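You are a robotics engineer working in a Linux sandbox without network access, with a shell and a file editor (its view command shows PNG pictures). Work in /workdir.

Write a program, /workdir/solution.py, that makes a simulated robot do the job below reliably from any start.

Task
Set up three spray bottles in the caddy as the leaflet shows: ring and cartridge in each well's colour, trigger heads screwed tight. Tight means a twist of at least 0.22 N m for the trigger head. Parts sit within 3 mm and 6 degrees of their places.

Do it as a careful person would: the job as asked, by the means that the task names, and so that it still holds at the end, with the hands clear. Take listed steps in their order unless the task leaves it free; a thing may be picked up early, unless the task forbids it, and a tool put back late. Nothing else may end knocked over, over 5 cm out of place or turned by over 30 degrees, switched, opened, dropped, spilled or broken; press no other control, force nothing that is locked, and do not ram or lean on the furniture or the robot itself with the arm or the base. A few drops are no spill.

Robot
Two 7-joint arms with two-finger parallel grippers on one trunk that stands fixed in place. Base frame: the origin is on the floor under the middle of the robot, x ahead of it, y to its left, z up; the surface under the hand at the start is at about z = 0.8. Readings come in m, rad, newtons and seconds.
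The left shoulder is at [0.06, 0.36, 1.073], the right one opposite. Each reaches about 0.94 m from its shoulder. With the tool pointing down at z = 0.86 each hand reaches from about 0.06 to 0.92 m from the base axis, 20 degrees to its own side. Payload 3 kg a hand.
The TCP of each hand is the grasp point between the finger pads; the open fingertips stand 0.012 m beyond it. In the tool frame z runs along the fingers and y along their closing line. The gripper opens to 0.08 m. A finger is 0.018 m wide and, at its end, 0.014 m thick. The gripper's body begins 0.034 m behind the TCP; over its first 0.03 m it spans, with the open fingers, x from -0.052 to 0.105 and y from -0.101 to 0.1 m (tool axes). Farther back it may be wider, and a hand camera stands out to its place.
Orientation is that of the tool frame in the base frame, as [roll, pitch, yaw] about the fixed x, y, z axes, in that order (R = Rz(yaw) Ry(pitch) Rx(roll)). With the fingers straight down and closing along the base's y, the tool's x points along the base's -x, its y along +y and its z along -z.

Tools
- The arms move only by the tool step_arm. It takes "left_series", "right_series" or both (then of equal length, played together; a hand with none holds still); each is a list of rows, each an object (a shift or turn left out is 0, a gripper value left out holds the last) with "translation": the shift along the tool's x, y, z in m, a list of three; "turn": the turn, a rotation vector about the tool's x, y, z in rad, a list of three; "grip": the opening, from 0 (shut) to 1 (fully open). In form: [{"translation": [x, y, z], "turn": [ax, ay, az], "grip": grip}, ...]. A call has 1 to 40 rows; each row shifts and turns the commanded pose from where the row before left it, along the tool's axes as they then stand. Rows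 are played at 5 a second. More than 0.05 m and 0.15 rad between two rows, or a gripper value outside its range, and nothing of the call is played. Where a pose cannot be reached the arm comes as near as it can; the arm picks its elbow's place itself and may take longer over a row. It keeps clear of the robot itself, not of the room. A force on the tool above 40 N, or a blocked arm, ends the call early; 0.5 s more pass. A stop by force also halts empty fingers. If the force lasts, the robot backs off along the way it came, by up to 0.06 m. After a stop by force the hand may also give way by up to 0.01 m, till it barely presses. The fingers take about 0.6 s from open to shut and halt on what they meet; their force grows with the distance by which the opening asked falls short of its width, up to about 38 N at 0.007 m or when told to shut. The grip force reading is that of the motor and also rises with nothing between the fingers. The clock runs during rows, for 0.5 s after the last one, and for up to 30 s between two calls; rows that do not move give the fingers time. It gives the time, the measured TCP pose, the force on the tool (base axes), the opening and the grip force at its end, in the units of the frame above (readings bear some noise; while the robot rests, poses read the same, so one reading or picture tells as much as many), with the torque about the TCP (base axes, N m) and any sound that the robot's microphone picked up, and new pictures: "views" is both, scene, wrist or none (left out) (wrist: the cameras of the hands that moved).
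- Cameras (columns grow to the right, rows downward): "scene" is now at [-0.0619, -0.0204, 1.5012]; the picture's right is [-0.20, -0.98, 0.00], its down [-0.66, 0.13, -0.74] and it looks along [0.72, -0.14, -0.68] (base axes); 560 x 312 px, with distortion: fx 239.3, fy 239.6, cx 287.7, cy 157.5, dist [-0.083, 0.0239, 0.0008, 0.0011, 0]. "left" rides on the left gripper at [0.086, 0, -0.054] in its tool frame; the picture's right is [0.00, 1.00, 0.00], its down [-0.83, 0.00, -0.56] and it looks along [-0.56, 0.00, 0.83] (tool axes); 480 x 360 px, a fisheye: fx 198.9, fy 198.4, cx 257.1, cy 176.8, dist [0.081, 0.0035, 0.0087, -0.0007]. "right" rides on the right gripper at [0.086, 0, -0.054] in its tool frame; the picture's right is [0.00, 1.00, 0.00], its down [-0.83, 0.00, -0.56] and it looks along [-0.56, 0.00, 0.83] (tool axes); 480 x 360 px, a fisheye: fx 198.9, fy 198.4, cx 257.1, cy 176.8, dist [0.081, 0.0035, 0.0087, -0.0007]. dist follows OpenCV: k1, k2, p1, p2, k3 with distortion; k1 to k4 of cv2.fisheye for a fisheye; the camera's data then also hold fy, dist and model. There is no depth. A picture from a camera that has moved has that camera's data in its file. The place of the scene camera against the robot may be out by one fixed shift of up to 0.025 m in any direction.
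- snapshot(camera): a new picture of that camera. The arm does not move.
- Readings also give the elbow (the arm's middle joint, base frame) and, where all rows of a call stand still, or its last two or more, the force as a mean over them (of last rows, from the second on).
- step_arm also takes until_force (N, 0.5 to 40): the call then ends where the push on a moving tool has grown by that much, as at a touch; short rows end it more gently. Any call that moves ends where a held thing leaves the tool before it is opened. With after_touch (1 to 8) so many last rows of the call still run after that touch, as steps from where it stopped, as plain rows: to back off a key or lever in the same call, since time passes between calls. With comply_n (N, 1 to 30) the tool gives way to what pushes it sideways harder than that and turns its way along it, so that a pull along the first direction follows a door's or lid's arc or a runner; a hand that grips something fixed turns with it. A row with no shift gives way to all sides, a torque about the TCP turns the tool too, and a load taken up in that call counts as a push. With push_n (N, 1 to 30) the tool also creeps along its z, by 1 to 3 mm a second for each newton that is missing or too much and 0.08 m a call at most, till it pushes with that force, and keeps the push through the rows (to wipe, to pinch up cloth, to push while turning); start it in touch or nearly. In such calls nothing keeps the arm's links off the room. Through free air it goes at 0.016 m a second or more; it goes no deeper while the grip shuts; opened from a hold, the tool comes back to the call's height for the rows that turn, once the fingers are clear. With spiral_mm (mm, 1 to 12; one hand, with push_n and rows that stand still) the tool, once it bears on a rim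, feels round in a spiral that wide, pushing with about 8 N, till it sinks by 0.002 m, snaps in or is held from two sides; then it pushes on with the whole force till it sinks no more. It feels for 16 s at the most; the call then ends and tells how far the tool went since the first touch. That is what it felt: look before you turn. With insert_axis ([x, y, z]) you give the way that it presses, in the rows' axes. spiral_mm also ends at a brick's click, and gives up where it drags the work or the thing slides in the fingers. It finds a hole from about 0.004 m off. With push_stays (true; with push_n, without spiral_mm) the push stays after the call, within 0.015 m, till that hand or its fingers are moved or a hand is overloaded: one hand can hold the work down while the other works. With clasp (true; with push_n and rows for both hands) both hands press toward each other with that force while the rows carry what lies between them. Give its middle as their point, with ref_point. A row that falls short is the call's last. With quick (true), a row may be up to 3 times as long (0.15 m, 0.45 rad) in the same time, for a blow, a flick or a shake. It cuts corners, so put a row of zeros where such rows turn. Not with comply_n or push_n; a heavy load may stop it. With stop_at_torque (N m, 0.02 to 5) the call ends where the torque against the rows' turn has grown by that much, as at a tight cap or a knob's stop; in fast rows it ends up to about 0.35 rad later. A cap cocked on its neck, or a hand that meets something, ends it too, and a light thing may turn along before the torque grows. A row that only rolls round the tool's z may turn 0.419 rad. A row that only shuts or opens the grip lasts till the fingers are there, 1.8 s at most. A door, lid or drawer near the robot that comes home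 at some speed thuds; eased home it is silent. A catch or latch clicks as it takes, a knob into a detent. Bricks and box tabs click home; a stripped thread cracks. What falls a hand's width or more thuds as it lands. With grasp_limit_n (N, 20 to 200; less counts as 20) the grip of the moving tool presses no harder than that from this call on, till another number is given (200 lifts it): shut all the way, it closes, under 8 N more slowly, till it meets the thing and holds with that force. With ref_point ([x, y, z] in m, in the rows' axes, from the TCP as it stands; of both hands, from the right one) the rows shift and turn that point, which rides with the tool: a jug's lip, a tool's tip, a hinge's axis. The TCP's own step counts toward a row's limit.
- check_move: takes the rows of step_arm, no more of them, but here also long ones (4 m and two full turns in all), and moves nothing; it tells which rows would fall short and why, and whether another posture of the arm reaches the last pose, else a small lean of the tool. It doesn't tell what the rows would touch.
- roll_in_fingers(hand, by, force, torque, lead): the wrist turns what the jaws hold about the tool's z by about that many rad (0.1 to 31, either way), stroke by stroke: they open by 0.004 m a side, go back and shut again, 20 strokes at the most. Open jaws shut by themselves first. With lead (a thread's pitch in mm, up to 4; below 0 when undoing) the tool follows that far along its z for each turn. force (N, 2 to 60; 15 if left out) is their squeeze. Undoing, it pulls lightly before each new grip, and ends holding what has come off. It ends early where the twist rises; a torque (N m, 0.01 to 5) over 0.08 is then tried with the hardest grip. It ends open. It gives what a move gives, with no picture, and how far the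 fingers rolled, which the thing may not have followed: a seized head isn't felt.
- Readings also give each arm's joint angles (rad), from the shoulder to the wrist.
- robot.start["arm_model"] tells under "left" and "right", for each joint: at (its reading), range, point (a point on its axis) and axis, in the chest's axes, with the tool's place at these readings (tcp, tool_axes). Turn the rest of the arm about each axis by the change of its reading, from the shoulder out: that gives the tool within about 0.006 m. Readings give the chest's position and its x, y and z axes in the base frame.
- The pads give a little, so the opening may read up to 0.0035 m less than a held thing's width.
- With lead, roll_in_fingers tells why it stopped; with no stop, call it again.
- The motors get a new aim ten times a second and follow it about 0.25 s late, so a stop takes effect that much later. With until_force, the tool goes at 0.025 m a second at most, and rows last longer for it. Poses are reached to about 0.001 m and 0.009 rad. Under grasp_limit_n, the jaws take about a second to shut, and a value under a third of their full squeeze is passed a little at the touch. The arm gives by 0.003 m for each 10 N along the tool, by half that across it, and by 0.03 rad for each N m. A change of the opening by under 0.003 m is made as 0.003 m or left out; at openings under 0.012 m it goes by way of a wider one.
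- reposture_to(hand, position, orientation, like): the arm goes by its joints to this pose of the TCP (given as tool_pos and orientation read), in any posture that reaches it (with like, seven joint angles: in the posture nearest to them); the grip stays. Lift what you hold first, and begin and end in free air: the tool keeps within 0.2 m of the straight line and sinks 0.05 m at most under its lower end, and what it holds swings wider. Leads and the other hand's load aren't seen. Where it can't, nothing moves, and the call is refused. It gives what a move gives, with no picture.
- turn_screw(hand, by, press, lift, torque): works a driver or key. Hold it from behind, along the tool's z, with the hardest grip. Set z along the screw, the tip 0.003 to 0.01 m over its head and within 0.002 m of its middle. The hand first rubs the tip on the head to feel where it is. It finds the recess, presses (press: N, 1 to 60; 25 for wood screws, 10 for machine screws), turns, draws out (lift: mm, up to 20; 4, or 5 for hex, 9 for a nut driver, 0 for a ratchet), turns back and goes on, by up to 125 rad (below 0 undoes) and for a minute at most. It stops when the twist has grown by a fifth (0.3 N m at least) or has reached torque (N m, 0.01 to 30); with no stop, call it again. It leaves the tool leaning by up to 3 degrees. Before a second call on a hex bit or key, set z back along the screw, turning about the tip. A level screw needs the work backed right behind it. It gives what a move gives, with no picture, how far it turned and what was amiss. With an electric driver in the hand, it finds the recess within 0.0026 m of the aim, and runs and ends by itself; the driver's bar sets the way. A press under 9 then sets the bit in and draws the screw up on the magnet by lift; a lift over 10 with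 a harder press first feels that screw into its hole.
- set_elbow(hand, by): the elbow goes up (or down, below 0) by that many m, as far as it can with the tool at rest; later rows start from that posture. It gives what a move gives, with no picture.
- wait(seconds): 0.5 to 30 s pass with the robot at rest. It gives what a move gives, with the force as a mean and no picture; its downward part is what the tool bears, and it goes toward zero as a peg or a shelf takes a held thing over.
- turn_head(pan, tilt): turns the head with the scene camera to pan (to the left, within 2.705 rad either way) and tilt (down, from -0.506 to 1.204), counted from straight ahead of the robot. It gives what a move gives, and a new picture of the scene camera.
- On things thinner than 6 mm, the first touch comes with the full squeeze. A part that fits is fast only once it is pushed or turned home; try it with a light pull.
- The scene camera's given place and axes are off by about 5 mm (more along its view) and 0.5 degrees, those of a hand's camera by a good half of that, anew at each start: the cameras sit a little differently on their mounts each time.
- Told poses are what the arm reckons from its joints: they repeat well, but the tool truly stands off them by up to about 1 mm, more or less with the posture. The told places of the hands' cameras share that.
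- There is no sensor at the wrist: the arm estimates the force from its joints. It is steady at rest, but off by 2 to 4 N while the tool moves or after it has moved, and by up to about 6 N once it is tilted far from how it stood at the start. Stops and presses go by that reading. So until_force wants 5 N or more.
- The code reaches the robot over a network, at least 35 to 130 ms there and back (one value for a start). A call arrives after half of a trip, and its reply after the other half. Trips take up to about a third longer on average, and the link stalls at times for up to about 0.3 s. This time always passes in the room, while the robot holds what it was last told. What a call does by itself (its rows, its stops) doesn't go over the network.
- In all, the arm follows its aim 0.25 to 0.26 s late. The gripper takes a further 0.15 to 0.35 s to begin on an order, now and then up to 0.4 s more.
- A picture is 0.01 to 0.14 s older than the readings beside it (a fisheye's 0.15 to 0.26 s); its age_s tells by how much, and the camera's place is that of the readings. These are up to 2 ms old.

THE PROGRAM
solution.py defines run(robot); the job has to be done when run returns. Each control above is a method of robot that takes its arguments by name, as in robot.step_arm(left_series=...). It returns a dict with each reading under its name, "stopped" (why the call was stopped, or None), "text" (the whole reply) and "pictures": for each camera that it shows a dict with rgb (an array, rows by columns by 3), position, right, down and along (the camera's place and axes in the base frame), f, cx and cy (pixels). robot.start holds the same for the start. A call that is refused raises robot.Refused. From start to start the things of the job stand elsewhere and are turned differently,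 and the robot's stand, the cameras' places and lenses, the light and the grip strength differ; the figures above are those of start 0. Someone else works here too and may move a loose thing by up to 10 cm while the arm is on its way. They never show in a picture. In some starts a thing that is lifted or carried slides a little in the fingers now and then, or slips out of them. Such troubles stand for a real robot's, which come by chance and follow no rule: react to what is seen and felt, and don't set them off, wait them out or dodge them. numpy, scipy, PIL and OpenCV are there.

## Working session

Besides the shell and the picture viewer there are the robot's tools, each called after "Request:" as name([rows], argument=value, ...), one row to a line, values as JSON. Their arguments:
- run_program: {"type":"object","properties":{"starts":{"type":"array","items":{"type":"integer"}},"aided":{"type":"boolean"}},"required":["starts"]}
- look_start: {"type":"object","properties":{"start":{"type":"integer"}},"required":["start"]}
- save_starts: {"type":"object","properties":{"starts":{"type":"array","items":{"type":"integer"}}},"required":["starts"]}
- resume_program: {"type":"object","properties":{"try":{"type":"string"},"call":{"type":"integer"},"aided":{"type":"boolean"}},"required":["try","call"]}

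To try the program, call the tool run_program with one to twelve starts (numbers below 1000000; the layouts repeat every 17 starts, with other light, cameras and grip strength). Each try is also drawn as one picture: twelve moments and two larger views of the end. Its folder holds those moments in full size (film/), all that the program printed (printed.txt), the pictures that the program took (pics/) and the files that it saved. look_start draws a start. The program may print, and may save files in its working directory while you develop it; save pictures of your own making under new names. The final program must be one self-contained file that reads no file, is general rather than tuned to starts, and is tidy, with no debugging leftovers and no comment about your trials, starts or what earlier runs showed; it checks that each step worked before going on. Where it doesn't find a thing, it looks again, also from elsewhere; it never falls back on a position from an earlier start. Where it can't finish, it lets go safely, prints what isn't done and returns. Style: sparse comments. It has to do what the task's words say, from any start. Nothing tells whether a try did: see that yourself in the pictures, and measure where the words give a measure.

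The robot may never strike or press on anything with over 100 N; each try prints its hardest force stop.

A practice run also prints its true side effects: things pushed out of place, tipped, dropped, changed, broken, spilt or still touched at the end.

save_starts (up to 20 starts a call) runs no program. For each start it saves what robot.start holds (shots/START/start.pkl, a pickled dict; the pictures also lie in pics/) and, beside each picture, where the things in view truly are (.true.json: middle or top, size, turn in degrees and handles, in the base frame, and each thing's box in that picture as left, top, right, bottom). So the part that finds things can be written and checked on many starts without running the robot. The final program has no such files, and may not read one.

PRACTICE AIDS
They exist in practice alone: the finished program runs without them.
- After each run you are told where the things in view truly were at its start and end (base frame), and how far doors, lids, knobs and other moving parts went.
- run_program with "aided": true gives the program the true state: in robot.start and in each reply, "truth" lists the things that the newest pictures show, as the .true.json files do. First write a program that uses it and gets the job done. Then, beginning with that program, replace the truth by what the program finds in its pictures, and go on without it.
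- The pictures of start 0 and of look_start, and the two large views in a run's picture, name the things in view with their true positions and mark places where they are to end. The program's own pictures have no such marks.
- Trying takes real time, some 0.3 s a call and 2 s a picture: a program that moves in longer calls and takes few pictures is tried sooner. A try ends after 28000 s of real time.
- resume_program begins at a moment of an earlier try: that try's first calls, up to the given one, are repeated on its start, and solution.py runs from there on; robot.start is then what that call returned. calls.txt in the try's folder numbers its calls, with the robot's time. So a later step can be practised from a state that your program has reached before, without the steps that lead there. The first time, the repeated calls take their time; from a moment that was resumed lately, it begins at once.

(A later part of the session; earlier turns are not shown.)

```bash
cd /workdir && cat src/i_job.py
```

```text
# ---------------------------------------------------------------- the job

IN_HAND = np.array([0.4 * MM, 0.15 * MM, 3 * MM, 0.1 * DEG, 0.3 * DEG, 0.15 * DEG])
SWUNG = np.array([0.01 * MM, 0.01 * MM, 0.01 * MM, 1 * DEG, 1 * DEG, 1 * DEG])
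COLLAR_ON = 24 * MM  # above its seat; from there on the thread may catch, and a head would lift its bottle
EASY = 24
TIGHT = 0.42
PATIENCE = 10  # troubles in a row, with no part set up between them


def sighted_tube(view, grip):
    """The tube of a held head, swung about the grip till its end lies where the view shows it."""
    guesses, across = [], unit(np.cross(Y, grip[:3, 2]))
    for ahead, aside in itertools.product((0, -1.5, 1.5), (0, -1, 1)):
        guess = Body("tube", view.tool @ turn(Y, ahead * DEG) @ turn(across, aside * DEG) @ grip)
        fit([guess], [view], SWUNG, FINE, frame=view.tool)
        guess.score = support(guess, [view]) - 0.02 * abs(ahead) - 0.02 * abs(aside)
        guesses.append(guess)
    return max(guesses, key=lambda guess: guess.score)


class Job(Scout):
    def __init__(self, robot):
        super().__init__(robot)
        self.focus = None  # where to look again after trouble
        self.clear = set()  # parts that the bottles will not shut in
        self.tried = []  # places at which the part in the hand was to be put down

    def progress(self):
        wells = self.scene.wells if self.scene else []
        return sum(len(well.parts) - well.unsure for well in wells) if wells else -1

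    def run(self):
        troubles, best, doubt = 0, -1, False
        while troubles < PATIENCE and (doubt or self.progress() < len(NAMES)):
            try:
                self.step(doubt)
                doubt = False
            except Exception as trouble:
                print(f"Trying again: {trouble}.")
                troubles, doubt = troubles + 1, True
            if not doubt and self.progress() > best:
                troubles, best, self.scene.give = 0, self.progress(), 0.0
        self.finish()

    def step(self, doubt):
        if self.progress() < 0:
            self.survey()
        elif doubt:
            self.recover()
        elif self.held():
            self.deliver()
        elif unsure := [well for well in self.scene.wells if well.unsure]:
            self.make_fast(unsure[0])
        else:
            self.take(self.choose())

    def recover(self):
        if self.held() and self.plan.body in self.scene.seated():
            self.release()
        elif self.held() and not self.holding():
            self.grip, self.focus = None, self.rig.tool(self.plan.arm)[:3, 3]
        for arm in [arm for arm in self.arms if self.rig.tool(arm)[2, 3] < MAT + 0.22]:
            if not any(self.withdraw(arm) for _ in range(2)) and self.load(arm) is not None:
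                self.focus = self.rig.tool(arm)[:3, 3]
                self.let_go()
        if self.held():
            if self.plan.goal.kind == "well":
                self.follow_caddy(self.plan.arm)
            return
        point, self.focus = self.focus, None
        if point is not None:
            self.review(point)
        if point is None or self.scene.missing():
            self.review()

    def finish(self):
        for step in (self.put_away, self.let_go, lambda: self.park(self.arms[0]), lambda: self.park(self.arms[1])):
            try:
                step()
            except Exception as trouble:
                print(f"While finishing: {trouble}.")
        if self.progress() < 0:
            print("Not done: the caddy was not found, so nothing is set up.")
            return
        undone = [f"{kind} of the {well.colour} well" for kind in PARTS for well in self.scene.wells
                  if kind not in well.parts or well.unsure and kind == well.top.kind]
        print(f"Not done: {', '.join(undone)}." if undone else "All three bottles are set up.")

    def put_away(self):
        if self.held() and self.plan.body in self.scene.seated():
            self.release()
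        elif self.held() and self.holding():
            self.replan(onward=False)
            self.put_down()

    def let_go(self):
        """Sets a part that is still in the hand down on whatever is under it."""
        if self.held() and self.holding():
            arm, T = self.plan.arm, self.rig.tool(self.plan.arm)
            self.rig.slide(arm, [shift(Z, MAT - T[2, 3]) @ T], until_force=7)
            self.rig.grip(arm, self.plan.opening)
            self.grip = None
            self.withdraw(arm)

    # Choosing the next move

    def choose(self):
        scene, kind = self.scene, self.scene.stage()
        self.focus = None
        if kind == "bottle":
            shut_in = [body for body in scene.loose if body.kind != kind and not self.stays_in_reach(body)]
            plan = first(map(self.aside, shut_in)) or first(map(self.unblock, shut_in))
            if plan:
                return plan
        bodies = [body for body in scene.loose if body.kind == kind]
        bodies = list(filter(standing, bodies)) or bodies
        plan = cheapest(self.direct(body, scene.world(body)) for body in bodies)
        if not plan or plan.cost > EASY:
            plan = cheapest([plan] + [self.aside(body) for body in bodies if not standing(body)])
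        plan = plan or first(map(self.unblock, bodies))
        if not plan:
            scene.give = min(scene.give + 10 * MM * bool(bodies), 30 * MM)
            raise Trouble(f"no {kind} is in reach" if bodies else f"a {kind} is missing")
        return plan

    def direct(self, body, world):
        goals = self.scene.goal_for(self.arms, world, body).variants()
        return cheapest(plan_move(self.arms, world, body, goal) for goal in goals)

    def graspable(self, body, world):
        holds = rough_holds(self.arms, world, body, False)
        return any(reach(arm, world, body.T[None], holds, holds.cost)[0].min(initial=np.inf) < 7 for arm in self.arms)

    def stays_in_reach(self, body):
        if body not in self.clear and not body.moves:
            later = self.scene.later(body)
            plan = self.direct(body, later)
            if not (plan and plan.cost < EASY or self.graspable(body, later)):
                return False
        self.clear.add(body)
        return True

    def aside(self, body, avoid=()):
        """A plan that moves the body to a better place on the mat."""
        if body.moves > 2:
            return None
        world, goal = self.scene.world(body), self.scene.layby_for(self.arms, body, avoid)
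        plan = plan_move(self.arms, world, body, goal)
        if goal and (not plan or plan.cost > goal.cost.min() + 9):
            holds = rough_holds(self.arms, world, body)
            plan = cheapest([plan, first(plan_move(self.arms, world, body, goal, holds) for goal in goal.variants())])
        if plan:
            plan.cost += 6 * body.moves
        return plan

    def unblock(self, body):
        """A plan that moves away a neighbour which keeps the hand from the body."""
        others = sorted((other for other in self.scene.loose if other is not body and not standing(other)),
                        key=lambda other: np.linalg.norm(other.centre - body.centre))
        around = body.centre + MM * lathe((50, 0), (100, 0), sides=16)
        for count in range(1, min(len(others), 3) + 1):
            if self.graspable(body, self.scene.world(body, *others[:count])):
                return first(self.aside(other, [around]) for other in others[count - 1::-1])
        return None

    # Taking a part

    def holding(self):
        if self.rig.now["stopped"]:
            self.rig.pause(1.0)
        return self.rig.width(self.plan.arm) > 1 * MM

    def take(self, plan):
        self.grasp(plan)
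        self.scene.loose.remove(plan.body)
        if not standing(plan.body):
            self.rise(plan.arm)
            return
        T = shift(Z, LIFT) @ self.rig.tool(plan.arm)
        for _ in range(2):
            self.rig.slide(plan.arm, [T], until_force=12)
            if not self.holding():
                raise Trouble("the head slipped back into its stand")
            if apart(self.rig.tool(plan.arm), T)[0] < 6 * MM:
                return
        raise Trouble("the head does not come out of its stand")

    def grasp(self, plan):
        rig, arm, body = self.rig, plan.arm, plan.body
        self.plan, self.focus, self.tried, body.T = plan, body.centre, [], plan.pick
        body.failed.append(body.T @ plan.hold)
        way, gap = way_out(arm, self.scene.world(body), body.T @ plan.hold, plan.opening, part=body.skin)
        step, force = (2.5 * MM, 7) if gap < 5 * MM else (5 * MM, 10)
        self.travel(arm, way[-1], plan.q_pick)
        rig.grip(arm, plan.opening)
        self.aim(body, rig.look(arm), plan.rough)
        way = inv(plan.pick) @ [*way[-2::-1], plan.pick @ plan.hold]
        if apart(way[0], plan.hold)[0] > 45 * MM:
            if rig.slide(arm, body.T @ way[:1], step, until_force=force):
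                raise Trouble(f"something is in the way above the {body.name}")
            self.aim(body, rig.look(arm), plan.rough)
        T = body.T @ plan.hold
        if rig.slide(arm, body.T @ way, step, until_force=force) and apart(rig.tool(arm), T)[0] > 2.5 * MM:
            raise Trouble(f"the hand met something on its way to the {body.name}")
        short = (inv(rig.tool(arm)) @ T)[:3, 3] * (1, 0, 1)
        rig.shut(arm)
        misfit = abs(rig.width(arm) - plan.width + 1.5 * MM)
        if misfit > min(6 * MM, 0.6 * plan.width) or apart(rig.tool(arm), T)[0] > 5 * MM:
            rig.grip(arm, plan.opening)
            raise Trouble(f"the fingers missed the {body.name}")
        self.grip, body.failed = pose(short) @ inv(plan.shut), []

    def aim(self, body, view, rough):
        """Corrects the pose of the part that the hand is about to take; a rough hold has little room for that."""
        if in_view(body, [view], [self.scene.board] + self.scene.bodies(body)) < 0.3:
            return
        slack = FLAT * (1, 1, 1, 1, 1, 1 if SPINS[body.kind] <= 4 or lean(body.T) > 10 * DEG else 0.001)
        T = self.track(body, [view], slack, 0.75 if standing(body) else 1)
        moved = np.inf if T is None else np.linalg.norm(body.at(T).centre - body.centre)
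        if moved > (4 if rough else 12) * MM or apart(T, body.T)[1] > 8 * DEG:
            raise Trouble(f"the {body.name} is no longer where it was")
        body.T = shift(unit(body.at(T).centre - body.centre), max(moved - 1.5 * MM, 0)) @ body.T if rough else T

    def withdraw(self, arm):
        """Gets the hand, with what it holds, out into the open; tells whether nothing stopped it."""
        way, gap = way_out(arm, self.scene.world(), self.rig.tool(arm), self.rig.width(arm), self.load(arm))
        return not self.rig.slide(arm, way, 2.5 * MM if gap < 2 * MM else 5 * MM, until_force=10)

    def rise(self, arm):
        if not self.withdraw(arm) or self.held() and not self.holding():
            raise Trouble(f"the {arm.side} hand was stopped or lost its part on the way up")

    # Putting it down

    def replan(self, onward):
        """Plans anew where to put the part in the hand: on to its goal, else somewhere safe."""
        scene, old, body = self.scene, self.plan, self.plan.body
        world, hold = scene.world(), inv(self.grip)[None]
        holds = Holds(hold, hold, np.array([old.width]), np.array([old.opening]), np.zeros(1), old.rough)
        goals = [scene.goal_for(self.arms, world, body)] if onward else []
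        avoid = [carry(T, body.shape.skin) for T in self.tried]
        goals.append(scene.post_goal(self.arms, world) if standing(body) else scene.layby_for(self.arms, body, avoid))
        for variants in (goal.variants() for goal in goals if goal):
            goal, cost, q = min(((goal, *reach(old.arm, world, goal.poses, holds, goal.cost[:, None], goal.hover))
                                 for goal in variants), key=lambda option: option[1].min())
            if np.isfinite(cost.min()):
                old.goal, old.place, old.q_place = goal, goal.poses[cost.argmin()], q[cost.argmin(), 0]
                return
        old.goal, old.place, old.q_place = Goal("mat", [body.T], SAG[body.kind] + 10 * MM), body.T, old.q_pick

    def deliver(self):
        if self.tried:
            self.replan(onward=len(self.tried) < 4 and not self.plan.rough and self.plan.goal.kind != "mat")
        self.put_down()

    def put_down(self):
        rig, scene, plan = self.rig, self.scene, self.plan
        self.tried.append(plan.place)
        arm, body, goal = plan.arm, plan.body, plan.goal
        self.focus = carry(plan.place, body.shape.centre)
        self.travel(arm, goal.hover @ plan.place @ inv(self.grip), plan.q_place)
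        home = self.lower(plan)
        if goal.kind == "well":
            well = scene.well_at(plan.place)
            body.T, well.turn_left = plan.place if body.kind == "head" else well.seat(body.kind), THREAD_TURN
            well.put(body, not home or body.kind == "head")
            if body.kind == "head" and lean(self.grip) > 176 * DEG:
                self.screw(well)
            home = not well.unsure
        else:
            body.T, body.moves = shift(Z, -goal.drop) @ plan.place, body.moves + (goal.kind == "mat")
            scene.loose.append(body)
        self.release()
        if home:
            self.confirm(body, goal.kind == "well", rig.look(arm))

    def release(self):
        self.grip = None
        self.rig.play(self.plan.arm, [{"grip": float(self.plan.opening / Rig.SPAN)}, {}])
        self.rise(self.plan.arm)

    def confirm(self, body, seated, view):
        T = self.track(body, [view], SEATED if seated and body.kind != "head" else FLAT, 0.75)
        body.T = body.T if T is None else T
        if not self.sits(body, [view]) if seated else T is None:
            raise Trouble(f"the {body.name} is not where it was put")

    def make_fast(self, well):
        """Screws the well's head tight, or presses its top part down, which frees one that hangs cocked."""
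        body, rig = well.top, self.rig
        self.focus = body.centre
        plan = plan_move(self.arms, self.scene.world(*well.parts.values()), body, Goal("well", alike_poses(body), 0),
                         FASTENINGS[body.kind])
        if not plan:
            raise Trouble(f"the {body.name} in the {well.colour} well is out of reach")
        if body.kind == "head":
            self.grasp(plan)
            self.screw(well)
            self.release()
        else:
            T = plan.pick @ plan.hold
            self.travel(plan.arm, shift(Z, HOVER) @ T, plan.q_pick)
            rig.grip(plan.arm, plan.opening)
            rig.slide(plan.arm, [shift(Z, 40 * MM) @ T, T], (5 * MM, 2 * MM), until_force=10)
            well.unsure = apart(rig.tool(plan.arm), T)[0] > 3 * MM
            self.rise(plan.arm)
        if well.unsure:
            raise Trouble(f"the {body.name} does not go down to its seat")
        self.confirm(body, True, rig.look(plan.arm))

    def seen_grip(self, view, by_tube=False):
        """The held part's pose in the tool frame as the view shows it, or None; it may have slid and swung."""
        plan, head = self.plan, self.plan.body.kind == "head"
        downs = [np.arctan2(-T[2, 0], -T[2, 2]) for T in (view.tool, plan.pick @ plan.hold)]
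        downs = downs[:1 + (abs(downs[0] - downs[1]) > 30 * DEG)]
        swings = range(-28, 29, 7) if head else (-12, -6, 0, 6, 12) if len(downs) > 1 else [0]
        guesses, slides = [], (0, 5, 10, 15, -5, -10) if head else (0, 5, 10)
        for slide, down, swing in itertools.product(slides, downs, swings):
            frame = view.tool @ turn(Y, down)
            guess = Body("held head" if head else plan.body.name,
                         frame @ shift(Z, slide * MM) @ turn(Y, swing * DEG - down) @ self.grip)
            fit([guess], [view], IN_HAND * ((2.5, 1, 1, 1, 10, 1) if head else 1), (6, 4, 2.5, 1.5), frame=frame)
            if not any(within(guess.T, other.T, 1 * MM, 0.5 * DEG) for other in guesses):
                distance, angle = apart(inv(view.tool) @ guess.T @ inv(self.grip), pose())
                doubt = 0.005 * distance / MM + 0.004 * angle / DEG + 0.14 * (slide < 0)
                guess.score = support(guess, [view], within=1.5) - doubt
                guesses.append(guess)
        guesses = [guess for guess in sorted(guesses, key=lambda guess: -guess.score)[:4] if guess.score > 0.38]
        for guess in guesses if by_tube else ():
            tube = sighted_tube(view, inv(view.tool) @ guess.T)
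            guess.T, guess.score = tube.T if tube.score > 0.45 else guess.T, guess.score + 0.5 * tube.score
        return inv(view.tool) @ max(guesses, key=lambda guess: guess.score).T if guesses else None

    def check_grip(self, view, planned):
        """Corrects the grip. A head that was taken lying is not fit to go on once it has swung."""
        body = self.plan.body
        seen, by_collar = self.seen_grip(view, body.kind == "head"), body.kind == "head" and not standing(body)
        self.grip = self.grip if seen is None else seen
        if seen is None and by_collar or apart(self.grip, planned)[1] > 8 * DEG:
            self.plan.rough |= by_collar
            raise Trouble(f"the {body.name} has swung in the fingers")

    def anchored(self, plan, view):
        """The place of the plan, corrected by where the view shows what takes the part."""
        scene = self.scene
        if plan.goal.kind == "mat":
            return plan.place
        if apart(scene.well_at(plan.place).seat(plan.body.kind), plan.place)[0] > 40 * MM:
            post = self.sighted(Body("post", pose(np.r_[plan.place[:2, 3], MAT])), [view], SEATED, scene.board)
            return pose(np.r_[post.T[:2, 3], plan.place[2, 3]], plan.place[:3, :3]) if post.score > 0.5 else plan.place
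        blind = in_view(scene.caddy, [view], scene.seated()) < 0.15
        T = scene.caddy.T if blind else self.track(scene.caddy, [view], FLAT * 0.2)
        if T is None:
            raise Trouble("the caddy is no longer where it was")
        place = T @ inv(scene.caddy.T) @ plan.place
        scene.move_caddy(T)
        well = scene.well_at(place)
        if not well.top:
            return place
        seen = self.sighted(well.top, [view], SEATED)
        if seen.score > 0.35:
            change = shift((seen.centre - well.top.centre) * (1, 1, 0), 1)
            place = change @ place
            for part in well.parts.values():
                part.T = change @ part.T
        return place

    def lower(self, plan):
        """Lowers the part into its place and tells whether it got all the way; after a miss it tries a little off."""
        rig, arm, goal, body, planned = self.rig, plan.arm, plan.goal, plan.body, self.grip
        for missed, off in enumerate((0, 0, 2, -2)):
            view = rig.look(arm)
            if not self.holding():
                raise Trouble(f"the {body.name} slipped out of the fingers")
            if goal.kind != "mat" and (body.kind == "head" or missed and body.shape.opaque):
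                self.check_grip(view, planned)
            plan.place = self.anchored(plan, view)
            T = plan.place @ inv(self.grip)
            self.enter(plan, T, shift(unit(np.cross(T[:3, 1], Z)), off * MM))
            left = (rig.tool(arm) - T)[2, 3]
            if goal.kind == "mat" and left < goal.mouth + 5 * MM or body.kind == "head" and left < COLLAR_ON:
                return True
            if body.kind != "head" and left < goal.mouth - 4 * MM:
                return left < 4 * MM
            clear = shift(Z, max(goal.mouth - left, 0) + 12 * MM) @ rig.tool(arm)
            rig.slide(arm, [clear, goal.hover @ T], 15 * MM)
        raise Trouble(f"the {body.name} does not go into its place")

    def enter(self, plan, T, off):
        """Feels its way down to the pose, slowly through the mouth."""
        def descend(heights, steps, force, aside=pose()):
            poses = aside @ shift(Z, MM * np.array(heights)) @ T
            return not rig.slide(arm, poses, MM * np.array(steps), until_force=force)

        def straight():
            view = rig.look(arm)
            if support(Body("held head", view.tool @ self.grip), [view], within=1.5) > 0.45:
                return True
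            seen = self.seen_grip(view)
            return standing(plan.body) if seen is None else within(seen, self.grip, np.inf, 6 * DEG)

        rig, arm, head = self.rig, plan.arm, plan.body.kind == "head"
        mouth, slip = plan.goal.mouth / MM, 5 if head else SAG[plan.body.kind] / MM
        if plan.goal.kind == "mat":
            descend((mouth, -2), (5, 3), 7)
        elif (descend((mouth + 25, mouth + slip), 5, 10, off) and descend([mouth - 6 - 4 * head], 1 + slip / 10, 7, off)
              and (not head or descend([mouth - 30], 3, 9) and straight())):
            descend((20, -0.5), (5, 2.5), 11)
            if head and 4 * MM < (rig.tool(arm) - T)[2, 3] < COLLAR_ON:
                rig.play(arm, [{}] * 3, push_n=10, spiral_mm=3, insert_axis=(-T[2, :3]).tolist())

    # Screwing a head on

    def regrip(self, arm, height):
        """Lets go of the head, turns the hand back by half a turn above it, and takes it again at the height."""
        now = self.rig.tool(arm)[2, 3]
        rows = [{"grip": 0.5}, {}, {}] + [{"translation": [0, 0, (now - height - 34 * MM) / 2]}] * 2 + [{}]
        rows += [{"turn": [0, 0, -np.pi / 8]}] * 8 + [{}] + [{"translation": [0, 0, 34 * MM / 3]}] * 3 + [{}]
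        if self.rig.play(arm, rows):
            raise Trouble("the hand met something while turning back over the head")
        self.rig.shut(arm)
        self.grip = turn(Z, np.pi) @ self.grip

    def twist(self, arm, angle, step, **options):
        """Turns the head clockwise under a light push; tells how far it went and whether it was stopped."""
        joint, R, count = self.rig.joints(arm)[6], self.rig.tool(arm)[:3, :3], int(angle / step) + 1
        stopped = self.rig.play(arm, [{"turn": [0, 0, angle / count]}] * count, push_n=10, **options)
        about = self.rig.joints(arm)[6] - joint
        return about + wrap(heading(R.T @ self.rig.tool(arm)[:3, 0]) - about), stopped

    def tighten(self, arm):
        """Turns on in small steps while the twist grows; tells whether it got tight."""
        for step in range(6):
            self.rig.play(arm, [{"turn": [0, 0, 1.7 * DEG]}, {}, {}], push_n=10)
            torque = self.rig.read(arm, "torque")[2]
            if torque > TIGHT or torque < 0.1 * step:
                return torque > TIGHT
        return False

    def screw(self, well):
        """Screws the head in the hand tight, quickly for as long as it is known to have some way to go."""
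        rig, arm = self.rig, self.plan.arm
        seat, end = well.seat("head")[2, 3] + CROWN, min(well.turn_left, 0) - THREAD_TURN
        while well.turn_left > end and self.holding():
            room, quick = arm.high[6] - 0.13 - rig.joints(arm)[6], well.turn_left - 38 * DEG
            if room < (0.15 if quick > 0.1 else 0.8):
                self.regrip(arm, seat + THREAD_TRAVEL * max(well.turn_left / THREAD_TURN, 0))
                continue
            angle, step = (min(room, quick), 0.2) if quick > 0.1 else (min(room - 0.3, 1.5), 0.05)
            gone, stopped = self.twist(arm, angle, step, stop_at_torque=0.3)
            well.turn_left -= max(gone, 0.05)
            if stopped and self.tighten(arm):
                well.top.T, well.unsure = well.seat("head"), False
                return
        raise Trouble("the head does not get tight")


def run(robot):
    Job(robot).run()
```

```bash
cd /workdir && cat runs/045_start166/log.txt | cut -c1-200 | tail -50; cat hook.py; cat mock.py | head -120
```

```text
[402 793s c27]   SCREW from -100.7 z0.9798 j7 -1.21
[403 797s c27]   twist 181 z0.9781 tq -0.03 w18.4
[406 807s c27]   twist 179 z0.9717 tq 0.03 w21.2
[409 817s c27]   twist 179 z0.9700 tq -0.02 w21.2
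[412 824s c27]   stop: step_arm stopped in row 3 (right hand): the torque grew by the amount asked; the commanded pose is 
[412 825s c27]   twist 21 z0.9699 tq 0.04 w21.2
[413 826s c27]   tighten False steps 1 tq -0.05
[414 826s c27]   stop: step_arm stopped in row 2 (right hand): the torque grew by the amount asked; the commanded pose is 
[414 827s c27]   twist 5 z0.9691 tq -0.06 w21.2
[415 828s c27]   tighten False steps 1 tq -0.05
[416 829s c27]   twist 15 z0.9685 tq 0.08 w21.2
[417 829s c27]   stop: step_arm stopped in row 17 (right hand): the torque grew by the amount asked; the commanded pose is
[417 833s c27]   twist 41 z0.9686 tq 0.06 w21.2
[419 835s c27]   tighten True steps 2 tq 0.64
[419 835s c27]   SCREWED to -8.8
[421 841s c27]   slide off [ 0.7 -0.1 -3.7] [ 0.  -0.  -1.4] [1.3 1.1 0.4]
[423 842s c27]   track head #26 s0.60 d[ 0.5 -1. ] 2.4 err[ 1.  -0.5 -1.6] tilt 0/0 yaw -88.0
[423 842s c27]   track head #26 s0.60 d[0. 0.] 0.0 err[ 1.  -0.5 -1.6] tilt 0/0 yaw -88.0
[423 842s c30] PLAN head [  78 -113   25] -> mat [ -91 -253   39] right cost 15 rough False w36 o45 z101 tilt 16/15
[428 852s c30]   track head #27 s0.83 d[0.6 0.8] -0.2 err[-0.4  0.1  0.9] tilt 102/101 yaw 180.0
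[438 872s c30]   stop: step_arm stopped in row 24 (right hand): F; the
[438 878s c30]   slide off [ 0.2 -0.1  2. ] [ 0.1  0.  -0.1] [0.1 2.3 0.7]
[438 878s c30]   enter left 0.0 w34.4 err[0.9 0.3 0.5] tilt 101/100 yaw 1.0
[442 884s c30]   track head #29 s0.76 d[ 1.1 -0.4] 0.5 err[ 1.3 -0.5  0. ] tilt 101/101 yaw -3.0
[442 884s c31] PLAN head [ -14 -241   24] -> post [ 115 -120    4] right cost 4 rough False w36 o45 z103 tilt 16/85
[446 891s c31]   track head #30 s0.87 d[-0.7  0.3] -0.0 err[ 0.6 -0.3  0. ] tilt 101/101 yaw -3.0
[457 912s c33]   grip #31 w34.4 s0.51 tube 0.80 [-0.3 -0.4 -3.5] [ 0.  -1.5  0.2] err[0.5 2.2 0. ] tilt 1/1 yaw -96.0
[457 912s c33]   track post #31 s0.66 d[-0.2  0.4] -0.0 
[463 928s c33]   enter left -1.0 w34.4 err[0.5 2.2 0. ] tilt 1/1 yaw -96.0
[467 934s c33]   track head #33 s0.67 d[0.2 1.4] 0.6 err[ 0.4  0.6 -0.5] tilt 0/0 yaw -104.0
[467 934s c34] PLAN head [ 102 -115   82] -> well [-35 101  18] right cost 3 rough False w21 o44 z149 tilt 0/0
[475 947s c34]   track head #34 s0.73 d[-0.3 -1. ] -0.3 err[ 0.1 -0.3 -0.5] tilt 0/0 yaw -104.0
[482 963s c35]   grip #35 w19.2 s0.65 tube 0.89 [ 1.2  0.3 -1. ] [-0.1  0.2  0. ] err[-0.1 -0.4  0.1] tilt 0/1 yaw 169.0
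[482 963s c35]   track caddy #35 s0.82 d[0.9 0.5] 0.1 err[ 0.9  0.7 -1.3] tilt 0/0 yaw -90.0
[482 963s c35]   track red cartridge #35 s0.86 d[-1.2  0.4] 0.0 err[ 0.6  0.1 -0.4] tilt 0/0 yaw 79.0
[488 979s c35]   slide off [ 0.8 -0.3  1.7] [-0.2  0.1  0. ] [ 0.3 -1.1  2.3]
[488 979s c35]   enter left 1.2 w19.2 err[-0.1 -0.4  0.1] tilt 0/1 yaw 169.0
[488 979s c35]   SCREW from -101.0 z0.9790 j7 -0.81
[489 982s c35]   twist 158 z0.9775 tq -0.01 w19.2
[492 992s c35]   twist 180 z0.9721 tq -0.10 w21.2
[495 1004s c36]   twist 181 z0.9704 tq -0.02 w21.2
[498 1013s c36]   twist 62 z0.9685 tq 0.00 w21.2
[499 1013s c36]   stop: step_arm stopped in row 18 (right hand): the torque grew by the amount asked; the commanded pose is
[499 1018s c36]   twist 47 z0.9680 tq 0.02 w21.2
[501 1021s c36]   tighten True steps 2 tq 0.52
[501 1021s c36]   SCREWED to -10.9
[503 1027s c36]   slide off [ 0.1 -0.  -4.8] [ 0.2  0.4 -1.9] [-0.3  1.1 -2.5]
[505 1028s c36]   track head #37 s0.62 d[ 1.9 -0.7] -0.6 err[ 1.5 -0.  -1.6] tilt 0/0 yaw -91.0
[505 1028s c36]   track head #37 s0.62 d[-0.  0.] 0.0 err[ 1.5 -0.  -1.6] tilt 0/0 yaw -91.0
[506 1030s c36] END


# ======== dev hooks
import os, pickle, time, traceback
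np.set_printoptions(suppress=True, linewidth=200, precision=1)
LOG = open("log.txt", "w"); SHOTS = []; STATES = []; CALLS = [0]; JOB = [None]; T0 = time.process_time()
def log(*a): print(f"[{CALLS[0]} {JOB[0].rig.now['clock']:.0f}s c{time.process_time()-T0:.0f}]", *a, file=LOG, flush=True)
class Spy:
    def __init__(s, r): s.r, s.start, s.Refused, s.last = r, r.start, r.Refused, None
    def __getattr__(s, k):
        def f(**a):
            CALLS[0] += 1
            try: s.last = getattr(s.r, k)(**a)
            except s.Refused as e: log("  refused", k, str(e)[:100]); raise
            extra = [l[:110] for l in s.last["text"].split("\n") if "sound" in l or "heard" in l]
            if "spiral_mm" in a: log("  spiral", s.last["text"][:300].replace("\n", " "))
            if s.last["stopped"] or extra: log("  stop:", k, (s.last["stopped"] or "")[:90].replace("the force on the tool changed by as much as was asked", "F"), *extra)
            return s.last
        return f
def rel(p): return np.round((p[:3] - JOB[0].scene.board.T[:3, 3]) * 1000).astype(int)
def truth_err(b):
    tr = JOB[0].rig.robot.last.get("truth") or []
    key = {"caddy": "bottle caddy", "board": "bottle caddy board", "bottle": "square bottle", "head": "trigger head"}.get(b.name)
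    if b.name == "post": return ""
    tr = [t for t in tr if (t["name"] == key if key else t["name"].startswith(b.name.split()[0]) and t["name"].endswith(b.kind))]
    if not tr: return ""
    t = min(tr, key=lambda t: np.linalg.norm(b.centre - t["centre"]))
    d = (b.centre - t["centre"]) * 1000
    return f"err{d[:2] if b.name == 'board' else d} tilt {lean(b.T)/DEG:.0f}/{t['tilt']} yaw {t['yaw']}"
def diff(a, b):
    return f"{(a[:3, 3] - b[:3, 3]) * 1000} {rotvec(a[:3, :3] @ b[:3, :3].T) / DEG}"
def hook(cls, name):
    def deco(f):
        old = getattr(cls, name); setattr(cls, name, lambda self, *a, **k: f(old, self, *a, **k))
    return deco
def dump(job):
    sc = job.scene; B = lambda b: (b.name, b.T.copy(), b.moves)
    return dict(call=CALLS[0], board=B(sc.board), fixed=[B(b) for b in sc.fixed], loose=[B(b) for b in sc.loose], zones=sc.zones,
                wells=[(w.place, w.colour, [B(b) for b in w.parts.values()]) for w in sc.wells], mounts=[a.mount.copy() for a in job.arms], seats=[job.rig.seats[a] for a in job.arms])
def undump(d):
    def B(x):
        b = Body(x[0], x[1]); b.moves = x[2]; return b
    fixed = [B(x) for x in d["fixed"]]; sc = Scene(B(d["board"]), fixed[0]); sc.fixed, sc.zones = fixed, d["zones"]
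    sc.loose = [B(x) for x in d["loose"]]
    for place, colour, parts in d["wells"]:
        w = Well(sc.caddy, place, colour); w.parts = {b.kind: b for b in map(B, parts)}; sc.wells.append(w)
    return sc
@hook(Rig, "look")
def _(old, self, arm):
    v = old(self, arm); r = self.robot.last; p = dict(r["pictures"][arm.side]); job = JOB[0]
    p["rgb"] = cv2.imencode(".png", np.asarray(p["rgb"]))[1]
    SHOTS.append(dict(picture=p, tool=v.tool, width=self.width(arm), hand=arm.side, seat=self.seats[arm], call=CALLS[0], truth=r.get("truth"), scene=job.scene and dump(job),
                      held=job.held() and (job.plan.body.name, job.grip.copy())))
    return v
@hook(Job, "choose")
def _(old, self):
    STATES.append(dump(self)); pickle.dump((STATES, SHOTS), open("dev.pkl", "wb"))
    p = old(self); T, P = p.pick @ p.hold, p.place @ p.shut
    log(f"PLAN {p.body.name} {rel(p.body.centre)} -> {p.goal.kind} {rel(p.place[:, 3])} {p.arm.side} cost {p.cost:.0f} rough {p.rough} w{p.width*1000:.0f} o{p.opening*1000:.0f} z{p.hold[2,3]*1000:.0f} tilt {180-lean(T)/DEG:.0f}/{180-lean(P)/DEG:.0f}")
    return p
@hook(Scout, "find_parts")
def _(old, self, *a):
    old(self, *a); sc = self.scene
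    log("FOUND", *[f"{b.name[0]}{b.kind[0].upper()}{rel(b.centre)[:2]}t{lean(b.T)/DEG:.0f}:{b.score:.2f}" for b in sc.loose], "missing", sc.missing(), "fixed", len(sc.fixed))
@hook(Scout, "sighted")
def _(old, self, body, views, *a):
    s = old(self, body, views, *a)
    log(f"  track {body.name} #{len(SHOTS)-1} s{s.score:.2f}", f"d{(s.centre - body.centre)[:2]*1000} {rotvec(s.T[:3,:3]@body.T[:3,:3].T)[2]/DEG:.1f}", truth_err(s))
    return s
@hook(Job, "seen_grip")
def _(old, self, view, *a):
    g = old(self, view, *a)
    if g is None: log(f'  grip #{len(SHOTS)-1} NONE', truth_err(self.plan.body.at(view.tool @ self.grip))); return g
    b = self.plan.body.at(view.tool @ g); head = b.kind == "head"
    log(f"  grip #{len(SHOTS)-1} w{self.rig.width(self.plan.arm)*1000:.1f} s{support(Body('held head', b.T) if head else b,[view],within=1.5):.2f}", f"tube {support(Body('tube', b.T),[view]):.2f}" * (head and a == (True,)), diff(g, self.grip), truth_err(b))
    return g
@hook(Job, "screw")
def _(old, self, well):
    arm = self.plan.arm; h = lambda: wrap(heading((inv(well.seat("head")) @ self.rig.tool(arm) @ self.grip)[:3, 0])) / DEG
    log(f"  SCREW from {h():.1f} z{self.rig.tool(arm)[2,3]:.4f} j7 {self.rig.joints(arm)[6]:.2f}"); r = old(self, well); log(f"  SCREWED to {h():.1f}"); return r
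@hook(Job, "enter")
def _(old, self, plan, T, off):
    b = plan.body.at(self.rig.tool(plan.arm) @ self.grip); e = truth_err(b); old(self, plan, T, off)
    log(f"  enter left {(self.rig.tool(plan.arm) - T)[2, 3] * 1000:.1f} w{self.rig.width(plan.arm)*1000:.1f}", e)
@hook(Job, "make_fast")
def _(old, self, well): log("FAST", well.top.name); old(self, well)
@hook(Job, "step")
def _(old, self, doubt):
    try: old(self, doubt)
    except Trouble: raise
    except Exception: log("BUG", traceback.format_exc()); print("BUG"); raise
@hook(Rig, "slide")
def _(old, self, arm, poses, *a, **k):
    r = old(self, arm, poses, *a, **k)
    if r or apart(self.tool(arm), poses[-1])[0] > 1.5 * MM: log("  slide off", diff(self.tool(arm), poses[-1]), self.read(arm, "wrist_force"))
    return r
@hook(Job, "twist")
def _(old, self, arm, *a, **k):
    r = old(self, arm, *a, **k); log(f"  twist {r[0]/DEG:.0f} z{self.rig.tool(arm)[2,3]:.4f} tq {self.rig.read(arm,'torque')[2]:.2f} w{self.rig.width(arm)*1000:.1f}"); return r
@hook(Job, "tighten")
def _(old, self, arm):
    c = CALLS[0]; r = old(self, arm); log(f"  tighten {r} steps {CALLS[0]-c} tq {self.rig.read(arm,'torque')[2]:.2f}"); return r
_init = Trouble.__init__
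def _t(self, *a): _init(self, *a); log("TROUBLE", *a)
Trouble.__init__ = _t
def run(robot):
    spy = Spy(robot)
    if robot.start["clock"] > 1:
        import glob
        name, call = open("/workdir/resume.txt").read().split(); start = pickle.load(open(f"/workdir/runs/{name}/start.pkl", "rb"))
        spy.start = start; job = JOB[0] = Job(spy); job.rig.now = robot.start; CALLS[0] = int(call)
        d = [d for d in pickle.load(open(f"/workdir/runs/{name}/dev.pkl", "rb"))[0] if d["call"] == int(call)][0]
        job.scene = undump(d)
        for arm, m, k in zip(job.arms, d["mounts"], d["seats"]): arm.mount[:] = m; job.rig.seats[arm] = k
    else:
        start = {k: v for k, v in robot.start.items() if k != "pictures"}; start["pictures"] = {h: {k: v for k, v in p.items() if k != "rgb"} for h, p in robot.start["pictures"].items()}; job = JOB[0] = Job(spy)
    pickle.dump(start, open("start.pkl", "wb"))
    try: job.run(); log("END")
    except Exception: log(traceback.format_exc()); print(traceback.format_exc()[-600:])
    finally: pickle.dump((STATES, SHOTS), open("dev.pkl", "wb"))
from pl import *
import warnings,traceback
class Mock:
    class Refused(Exception): pass
    def __init__(s,start):
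        s.start=start; s.now={k:v for k,v in start.items() if k not in('pictures',)}; s.A={k:Arm(k,start) for k in('left','right')}; s.n=0; s.short=0; s.bad=set()
    def set(s,h,q):
        T=s.A[h].forward(q[None])[0][0]; s.now[h+'_joint angles']=q; s.now[h+'_tool_pos']=T[:3,3]; s.now[h+'_orientation']=Rotation.from_matrix(T[:3,:3]).as_euler('xyz')
    def out(s,stop=None): s.n+=1; return dict(s.now,stopped=stop)
    def reposture_to(s,hand,position,orientation,like): s.set(hand,np.array(like)); return s.out()
    def wait(s,seconds): return s.out()
    def step_arm(s,**k):
        h='left' if 'left_series' in k else 'right'; a=s.A[h]; q=np.array(s.now[h+'_joint angles']); T=a.forward(q[None])[0][0]
        for i,r in enumerate(k[h+'_series']):
            t,w=np.array(r.get('translation',[0,0,0.])),np.array(r.get('turn',[0,0,0.]))
            assert np.linalg.norm(t)<=.05 and np.linalg.norm(w)<=(.419 if not w[:2].any() and not t.any() else .15),r
            T=T@twist(np.r_[t,w])
            if 'grip' in r: assert 0<=r['grip']<=1; s.now[h+'_gripper_width']=r['grip']*.08 or s.job.plan.width-.0015
            if t.any(): q,e=a.inverse(T[None],q[None],5,0); q=q[0]; s.short=max(s.short,e[0]); e[0]>.002 and s.bad.add(' '.join(f.name for f in traceback.extract_stack()[-6:-3])+' '+s.job.plan.body.name)
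            else: q=q+np.eye(7)[6]*w[2]
        s.set(h,q); return s.out('torque' if 'stop_at_torque' in k and abs(k[h+'_series'][0]['turn'][2])<.06 else None)
class J(Job):
    def survey(self):
        for arm in self.arms: self.park(arm)
        self.scene=self.given; self.scene.zones=[]; self.views_all_over()
    def sighted(self,body,*a):
        b=body.at(body.T); b.score=1; return b
    def sits(self,*a): return True
    def seen_grip(self,*a): return self.grip
    def aim(self,*a): pass
    def anchored(self,plan,view): return plan.place
    def follow_caddy(self,*a): pass
    def tighten(self,arm): return True
    def review(self,around=None): self.views_all_over() if around is None else self.views_around(around)
    def choose(self):
        t=time.time(); p=super().choose(); self.tc+=time.time()-t; T,P=p.pick@p.hold,p.place@p.shut
        rel=lambda x:'(%d,%d)'%tuple((x-self.scene.board.T[:3,3])[:2]*1000)
        if p.goal.kind!='well' or p.cost>12: self.o+=f' {p.body.name[0]}{p.body.kind[0].upper()}{rel(p.body.centre)}>{p.goal.kind[0]}{rel(p.place[:3,3]) if p.goal.kind=="mat" else "" if p.goal.kind=="well" else "PN"[bool((p.place-self.scene.board.T)[0,3]<.05)]}{p.arm.side[0]}{"R%d"%(p.width*1000) if p.rough else ""} c{p.cost:.0f}'+(f'g{g*1000:.1f};' if not standing(p.body) and (g:=p.least_gap(self.scene.world(p.body)))<.0049 else ';')
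        return p
_st=J.step
def st(self,d):
    try: _st(self,d)
    except Trouble: raise
    except Exception: print(traceback.format_exc()[-500:]); raise
J.step=st
Rig.look=lambda self,arm:None
warnings.simplefilter('ignore')
if __name__=='__main__':
  for s in map(int,sys.argv[1:]):
    arms,sc=scene(s); r=Mock(pickle.load(open(f'shots/{s}/start.pkl','rb'))); j=r.job=J(r); j.given=sc; j.o=''; j.tc=0; t=time.time()
    import io,contextlib; f=io.StringIO()
    with contextlib.redirect_stdout(f):
        try: j.run()
        except Exception: print(traceback.format_exc()[-700:])
    L=f.getvalue().strip().split('\n'); L=list(dict.fromkeys(L))
    print(f'== {s} calls {r.n} short {r.short*1000:.1f} {r.bad or ""} {time.time()-t:.0f}s ({j.tc:.0f})',j.o,'|'.join(L).replace('All three bottles are set up.','OK'),flush=True)
```

View /workdir/runs/045_start166/film.png

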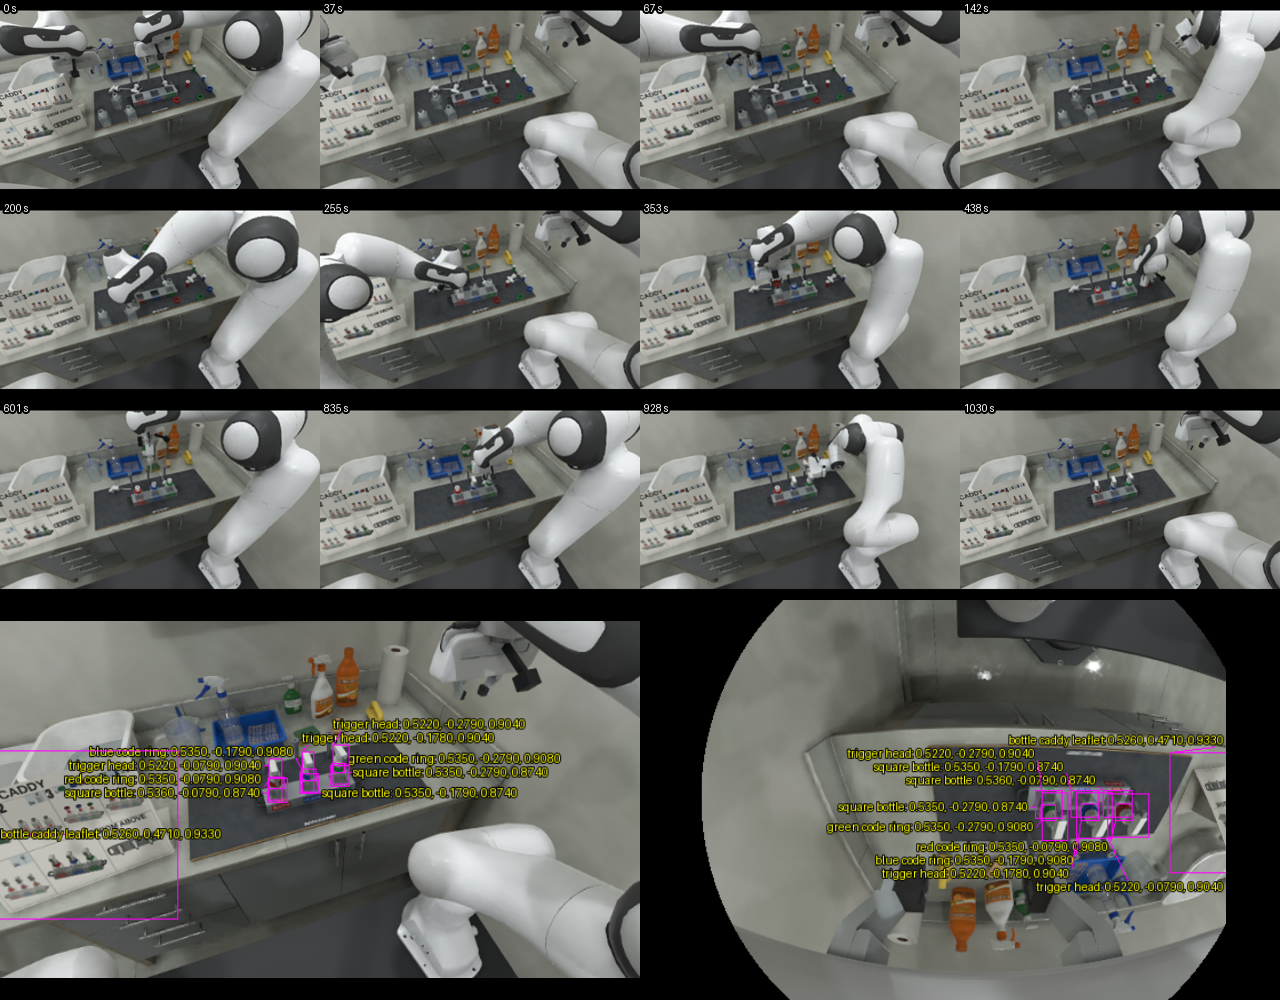

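```bash
cd /workdir && grep -n "PLAN\|TROUBLE\|FOUND\|grip\|enter\|track head" runs/045_start166/log.txt | cut -c1-190 | head -50
```

```text
1:[247 461s c2] PLAN head [  46 -354   25] -> post [ 115 -120    4] right cost 4 rough False w36 o45 z103 tilt 17/85
2:[252 468s c2]   track head #0 s0.78 d[-0.1 -0.3] -0.1 err[-0.4 -0.7  0.8] tilt 102/101 yaw 103.0
3:[259 482s c4]   grip #1 NONE err[  1.3   2.5 -12.2] tilt 0/41 yaw -113.0
4:[259 482s c4] TROUBLE the head has swung in the fingers
7:[266 497s c6]   enter left 44.2 w34.4 err[ 1.6 12.5 -0.7] tilt 101/142 yaw -92.0
8:[270 503s c6]   track head #3 s0.31 d[-3.8 -0.1] 1.8 err[ -2.5 -23.    0. ] tilt 101/101 yaw -102.0
9:[270 503s c6] TROUBLE the head is not where it was put
10:[284 526s c11] FOUND hH[  78 -113]t102:0.82 hH[ 84 207]t101:0.00 hH[  87 -205]t101:0.85 missing [] fixed 2
11:[284 526s c12] PLAN head [  87 -205   25] -> post [ 115 -120    4] right cost 3 rough False w36 o45 z103 tilt 16/85
12:[287 535s c12]   track head #8 s0.87 d[-0.1 -0.5] -0.1 err[ 0.4 -0.8  0.9] tilt 101/101 yaw -102.0
13:[296 553s c15]   grip #9 w34.8 s0.69 tube 0.72 [-0.4  0.1  0.4] [ 0.  0. -0.] err[ 0.4 -0.2 -0.1] tilt 0/0 yaw -105.0
15:[302 569s c15]   enter left -0.5 w34.8 err[ 0.4 -0.2 -0.1] tilt 0/0 yaw -105.0
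16:[306 575s c15]   track head #11 s0.63 d[0.  1.3] 0.0 err[ 0.2  1.2 -0.5] tilt 0/0 yaw -104.0
17:[306 575s c15] PLAN head [ 102 -115   82] -> well [-35   0  18] right cost 1 rough False w21 o44 z149 tilt 0/0
18:[314 586s c15]   track head #12 s0.74 d[ 0.2 -1.3] 0.2 err[ 0.4 -0.1 -0.5] tilt 0/0 yaw -104.0
19:[320 602s c16]   grip #13 w18.4 s0.68 tube 0.96 [-0.3  0.3 -0.5] [-0.1 -0.1  0. ] err[ 0.5 -0.2  0.1] tilt 0/0 yaw 169.0
23:[326 617s c17]   enter left 1.1 w18.4 err[ 0.5 -0.2  0.1] tilt 0/0 yaw 169.0
34:[343 664s c17]   track head #15 s0.64 d[1.7 0.2] -2.1 err[ 0.3 -0.6 -1.6] tilt 0/0 yaw -93.0
35:[343 664s c17]   track head #15 s0.64 d[ 0. -0.] 0.0 err[ 0.3 -0.6 -1.6] tilt 0/0 yaw -93.0
36:[343 664s c22] PLAN head [ 84 207  25] -> mat [ -85 -195   39] right cost 11 rough False w36 o45 z103 tilt 4/4
37:[347 674s c22]   track head #16 s0.79 d[ 0.1 -0.6] 0.1 err[ 0.5 -0.4  0.9] tilt 101/101 yaw 51.0
39:[356 695s c22]   enter left 0.4 w34.8 err[-0.1 -0.5  0. ] tilt 101/103 yaw -41.0
41:[360 701s c22]   track head #18 s0.83 d[ 0.3 -0.3] 0.1 err[ 0.2 -0.6  0. ] tilt 101/101 yaw -43.0
42:[360 701s c23] PLAN head [ -18 -234   24] -> post [ 115 -120    4] right cost 4 rough False w36 o45 z103 tilt 16/85
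43:[364 710s c24]   track head #19 s0.84 d[-0.   0.3] 0.0 err[ 0.2 -0.4  0. ] tilt 101/101 yaw -43.0
44:[372 727s c25]   grip #20 w34.4 s0.51 tube 0.63 [-0.2 -0.1 -2.4] [-0.  -0.8  0. ] err[0.4 1.4 0.2] tilt 1/1 yaw -99.0
46:[378 743s c26]   enter left -0.8 w34.4 err[0.4 1.4 0.2] tilt 1/1 yaw -99.0
47:[382 752s c26]   track head #22 s0.68 d[-0.3  0.7] 1.9 err[ 0.1  0.7 -0.5] tilt 0/0 yaw -102.0
48:[382 752s c26] PLAN head [ 102 -116   82] -> well [ -35 -100   18] right cost 3 rough False w21 o44 z149 tilt 0/0
49:[390 763s c26]   track head #23 s0.69 d[-0.4 -1. ] 0.6 err[-0.3 -0.2 -0.5] tilt 0/0 yaw -102.0
50:[396 778s c27]   grip #24 w18.4 s0.66 tube 0.96 [ 0.1  2.  -0. ] [-0.7 -0.2 -0. ] err[-0.2 -0.4  0.4] tilt 1/1 yaw 169.0
54:[402 793s c27]   enter left 0.8 w18.4 err[-0.2 -0.4  0.4] tilt 1/1 yaw 169.0
71:[423 842s c27]   track head #26 s0.60 d[ 0.5 -1. ] 2.4 err[ 1.  -0.5 -1.6] tilt 0/0 yaw -88.0
72:[423 842s c27]   track head #26 s0.60 d[0. 0.] 0.0 err[ 1.  -0.5 -1.6] tilt 0/0 yaw -88.0
73:[423 842s c30] PLAN head [  78 -113   25] -> mat [ -91 -253   39] right cost 15 rough False w36 o45 z101 tilt 16/15
74:[428 852s c30]   track head #27 s0.83 d[0.6 0.8] -0.2 err[-0.4  0.1  0.9] tilt 102/101 yaw 180.0
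77:[438 878s c30]   enter left 0.0 w34.4 err[0.9 0.3 0.5] tilt 101/100 yaw 1.0
78:[442 884s c30]   track head #29 s0.76 d[ 1.1 -0.4] 0.5 err[ 1.3 -0.5  0. ] tilt 101/101 yaw -3.0
79:[442 884s c31] PLAN head [ -14 -241   24] -> post [ 115 -120    4] right cost 4 rough False w36 o45 z103 tilt 16/85
80:[446 891s c31]   track head #30 s0.87 d[-0.7  0.3] -0.0 err[ 0.6 -0.3  0. ] tilt 101/101 yaw -3.0
81:[457 912s c33]   grip #31 w34.4 s0.51 tube 0.80 [-0.3 -0.4 -3.5] [ 0.  -1.5  0.2] err[0.5 2.2 0. ] tilt 1/1 yaw -96.0
83:[463 928s c33]   enter left -1.0 w34.4 err[0.5 2.2 0. ] tilt 1/1 yaw -96.0
84:[467 934s c33]   track head #33 s0.67 d[0.2 1.4] 0.6 err[ 0.4  0.6 -0.5] tilt 0/0 yaw -104.0
85:[467 934s c34] PLAN head [ 102 -115   82] -> well [-35 101  18] right cost 3 rough False w21 o44 z149 tilt 0/0
86:[475 947s c34]   track head #34 s0.73 d[-0.3 -1. ] -0.3 err[ 0.1 -0.3 -0.5] tilt 0/0 yaw -104.0
87:[482 963s c35]   grip #35 w19.2 s0.65 tube 0.89 [ 1.2  0.3 -1. ] [-0.1  0.2  0. ] err[-0.1 -0.4  0.1] tilt 0/1 yaw 169.0
91:[488 979s c35]   enter left 1.2 w19.2 err[-0.1 -0.4  0.1] tilt 0/1 yaw 169.0
102:[505 1028s c36]   track head #37 s0.62 d[ 1.9 -0.7] -0.6 err[ 1.5 -0.  -1.6] tilt 0/0 yaw -91.0
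103:[505 1028s c36]   track head #37 s0.62 d[-0.  0.] 0.0 err[ 1.5 -0.  -1.6] tilt 0/0 yaw -91.0
```

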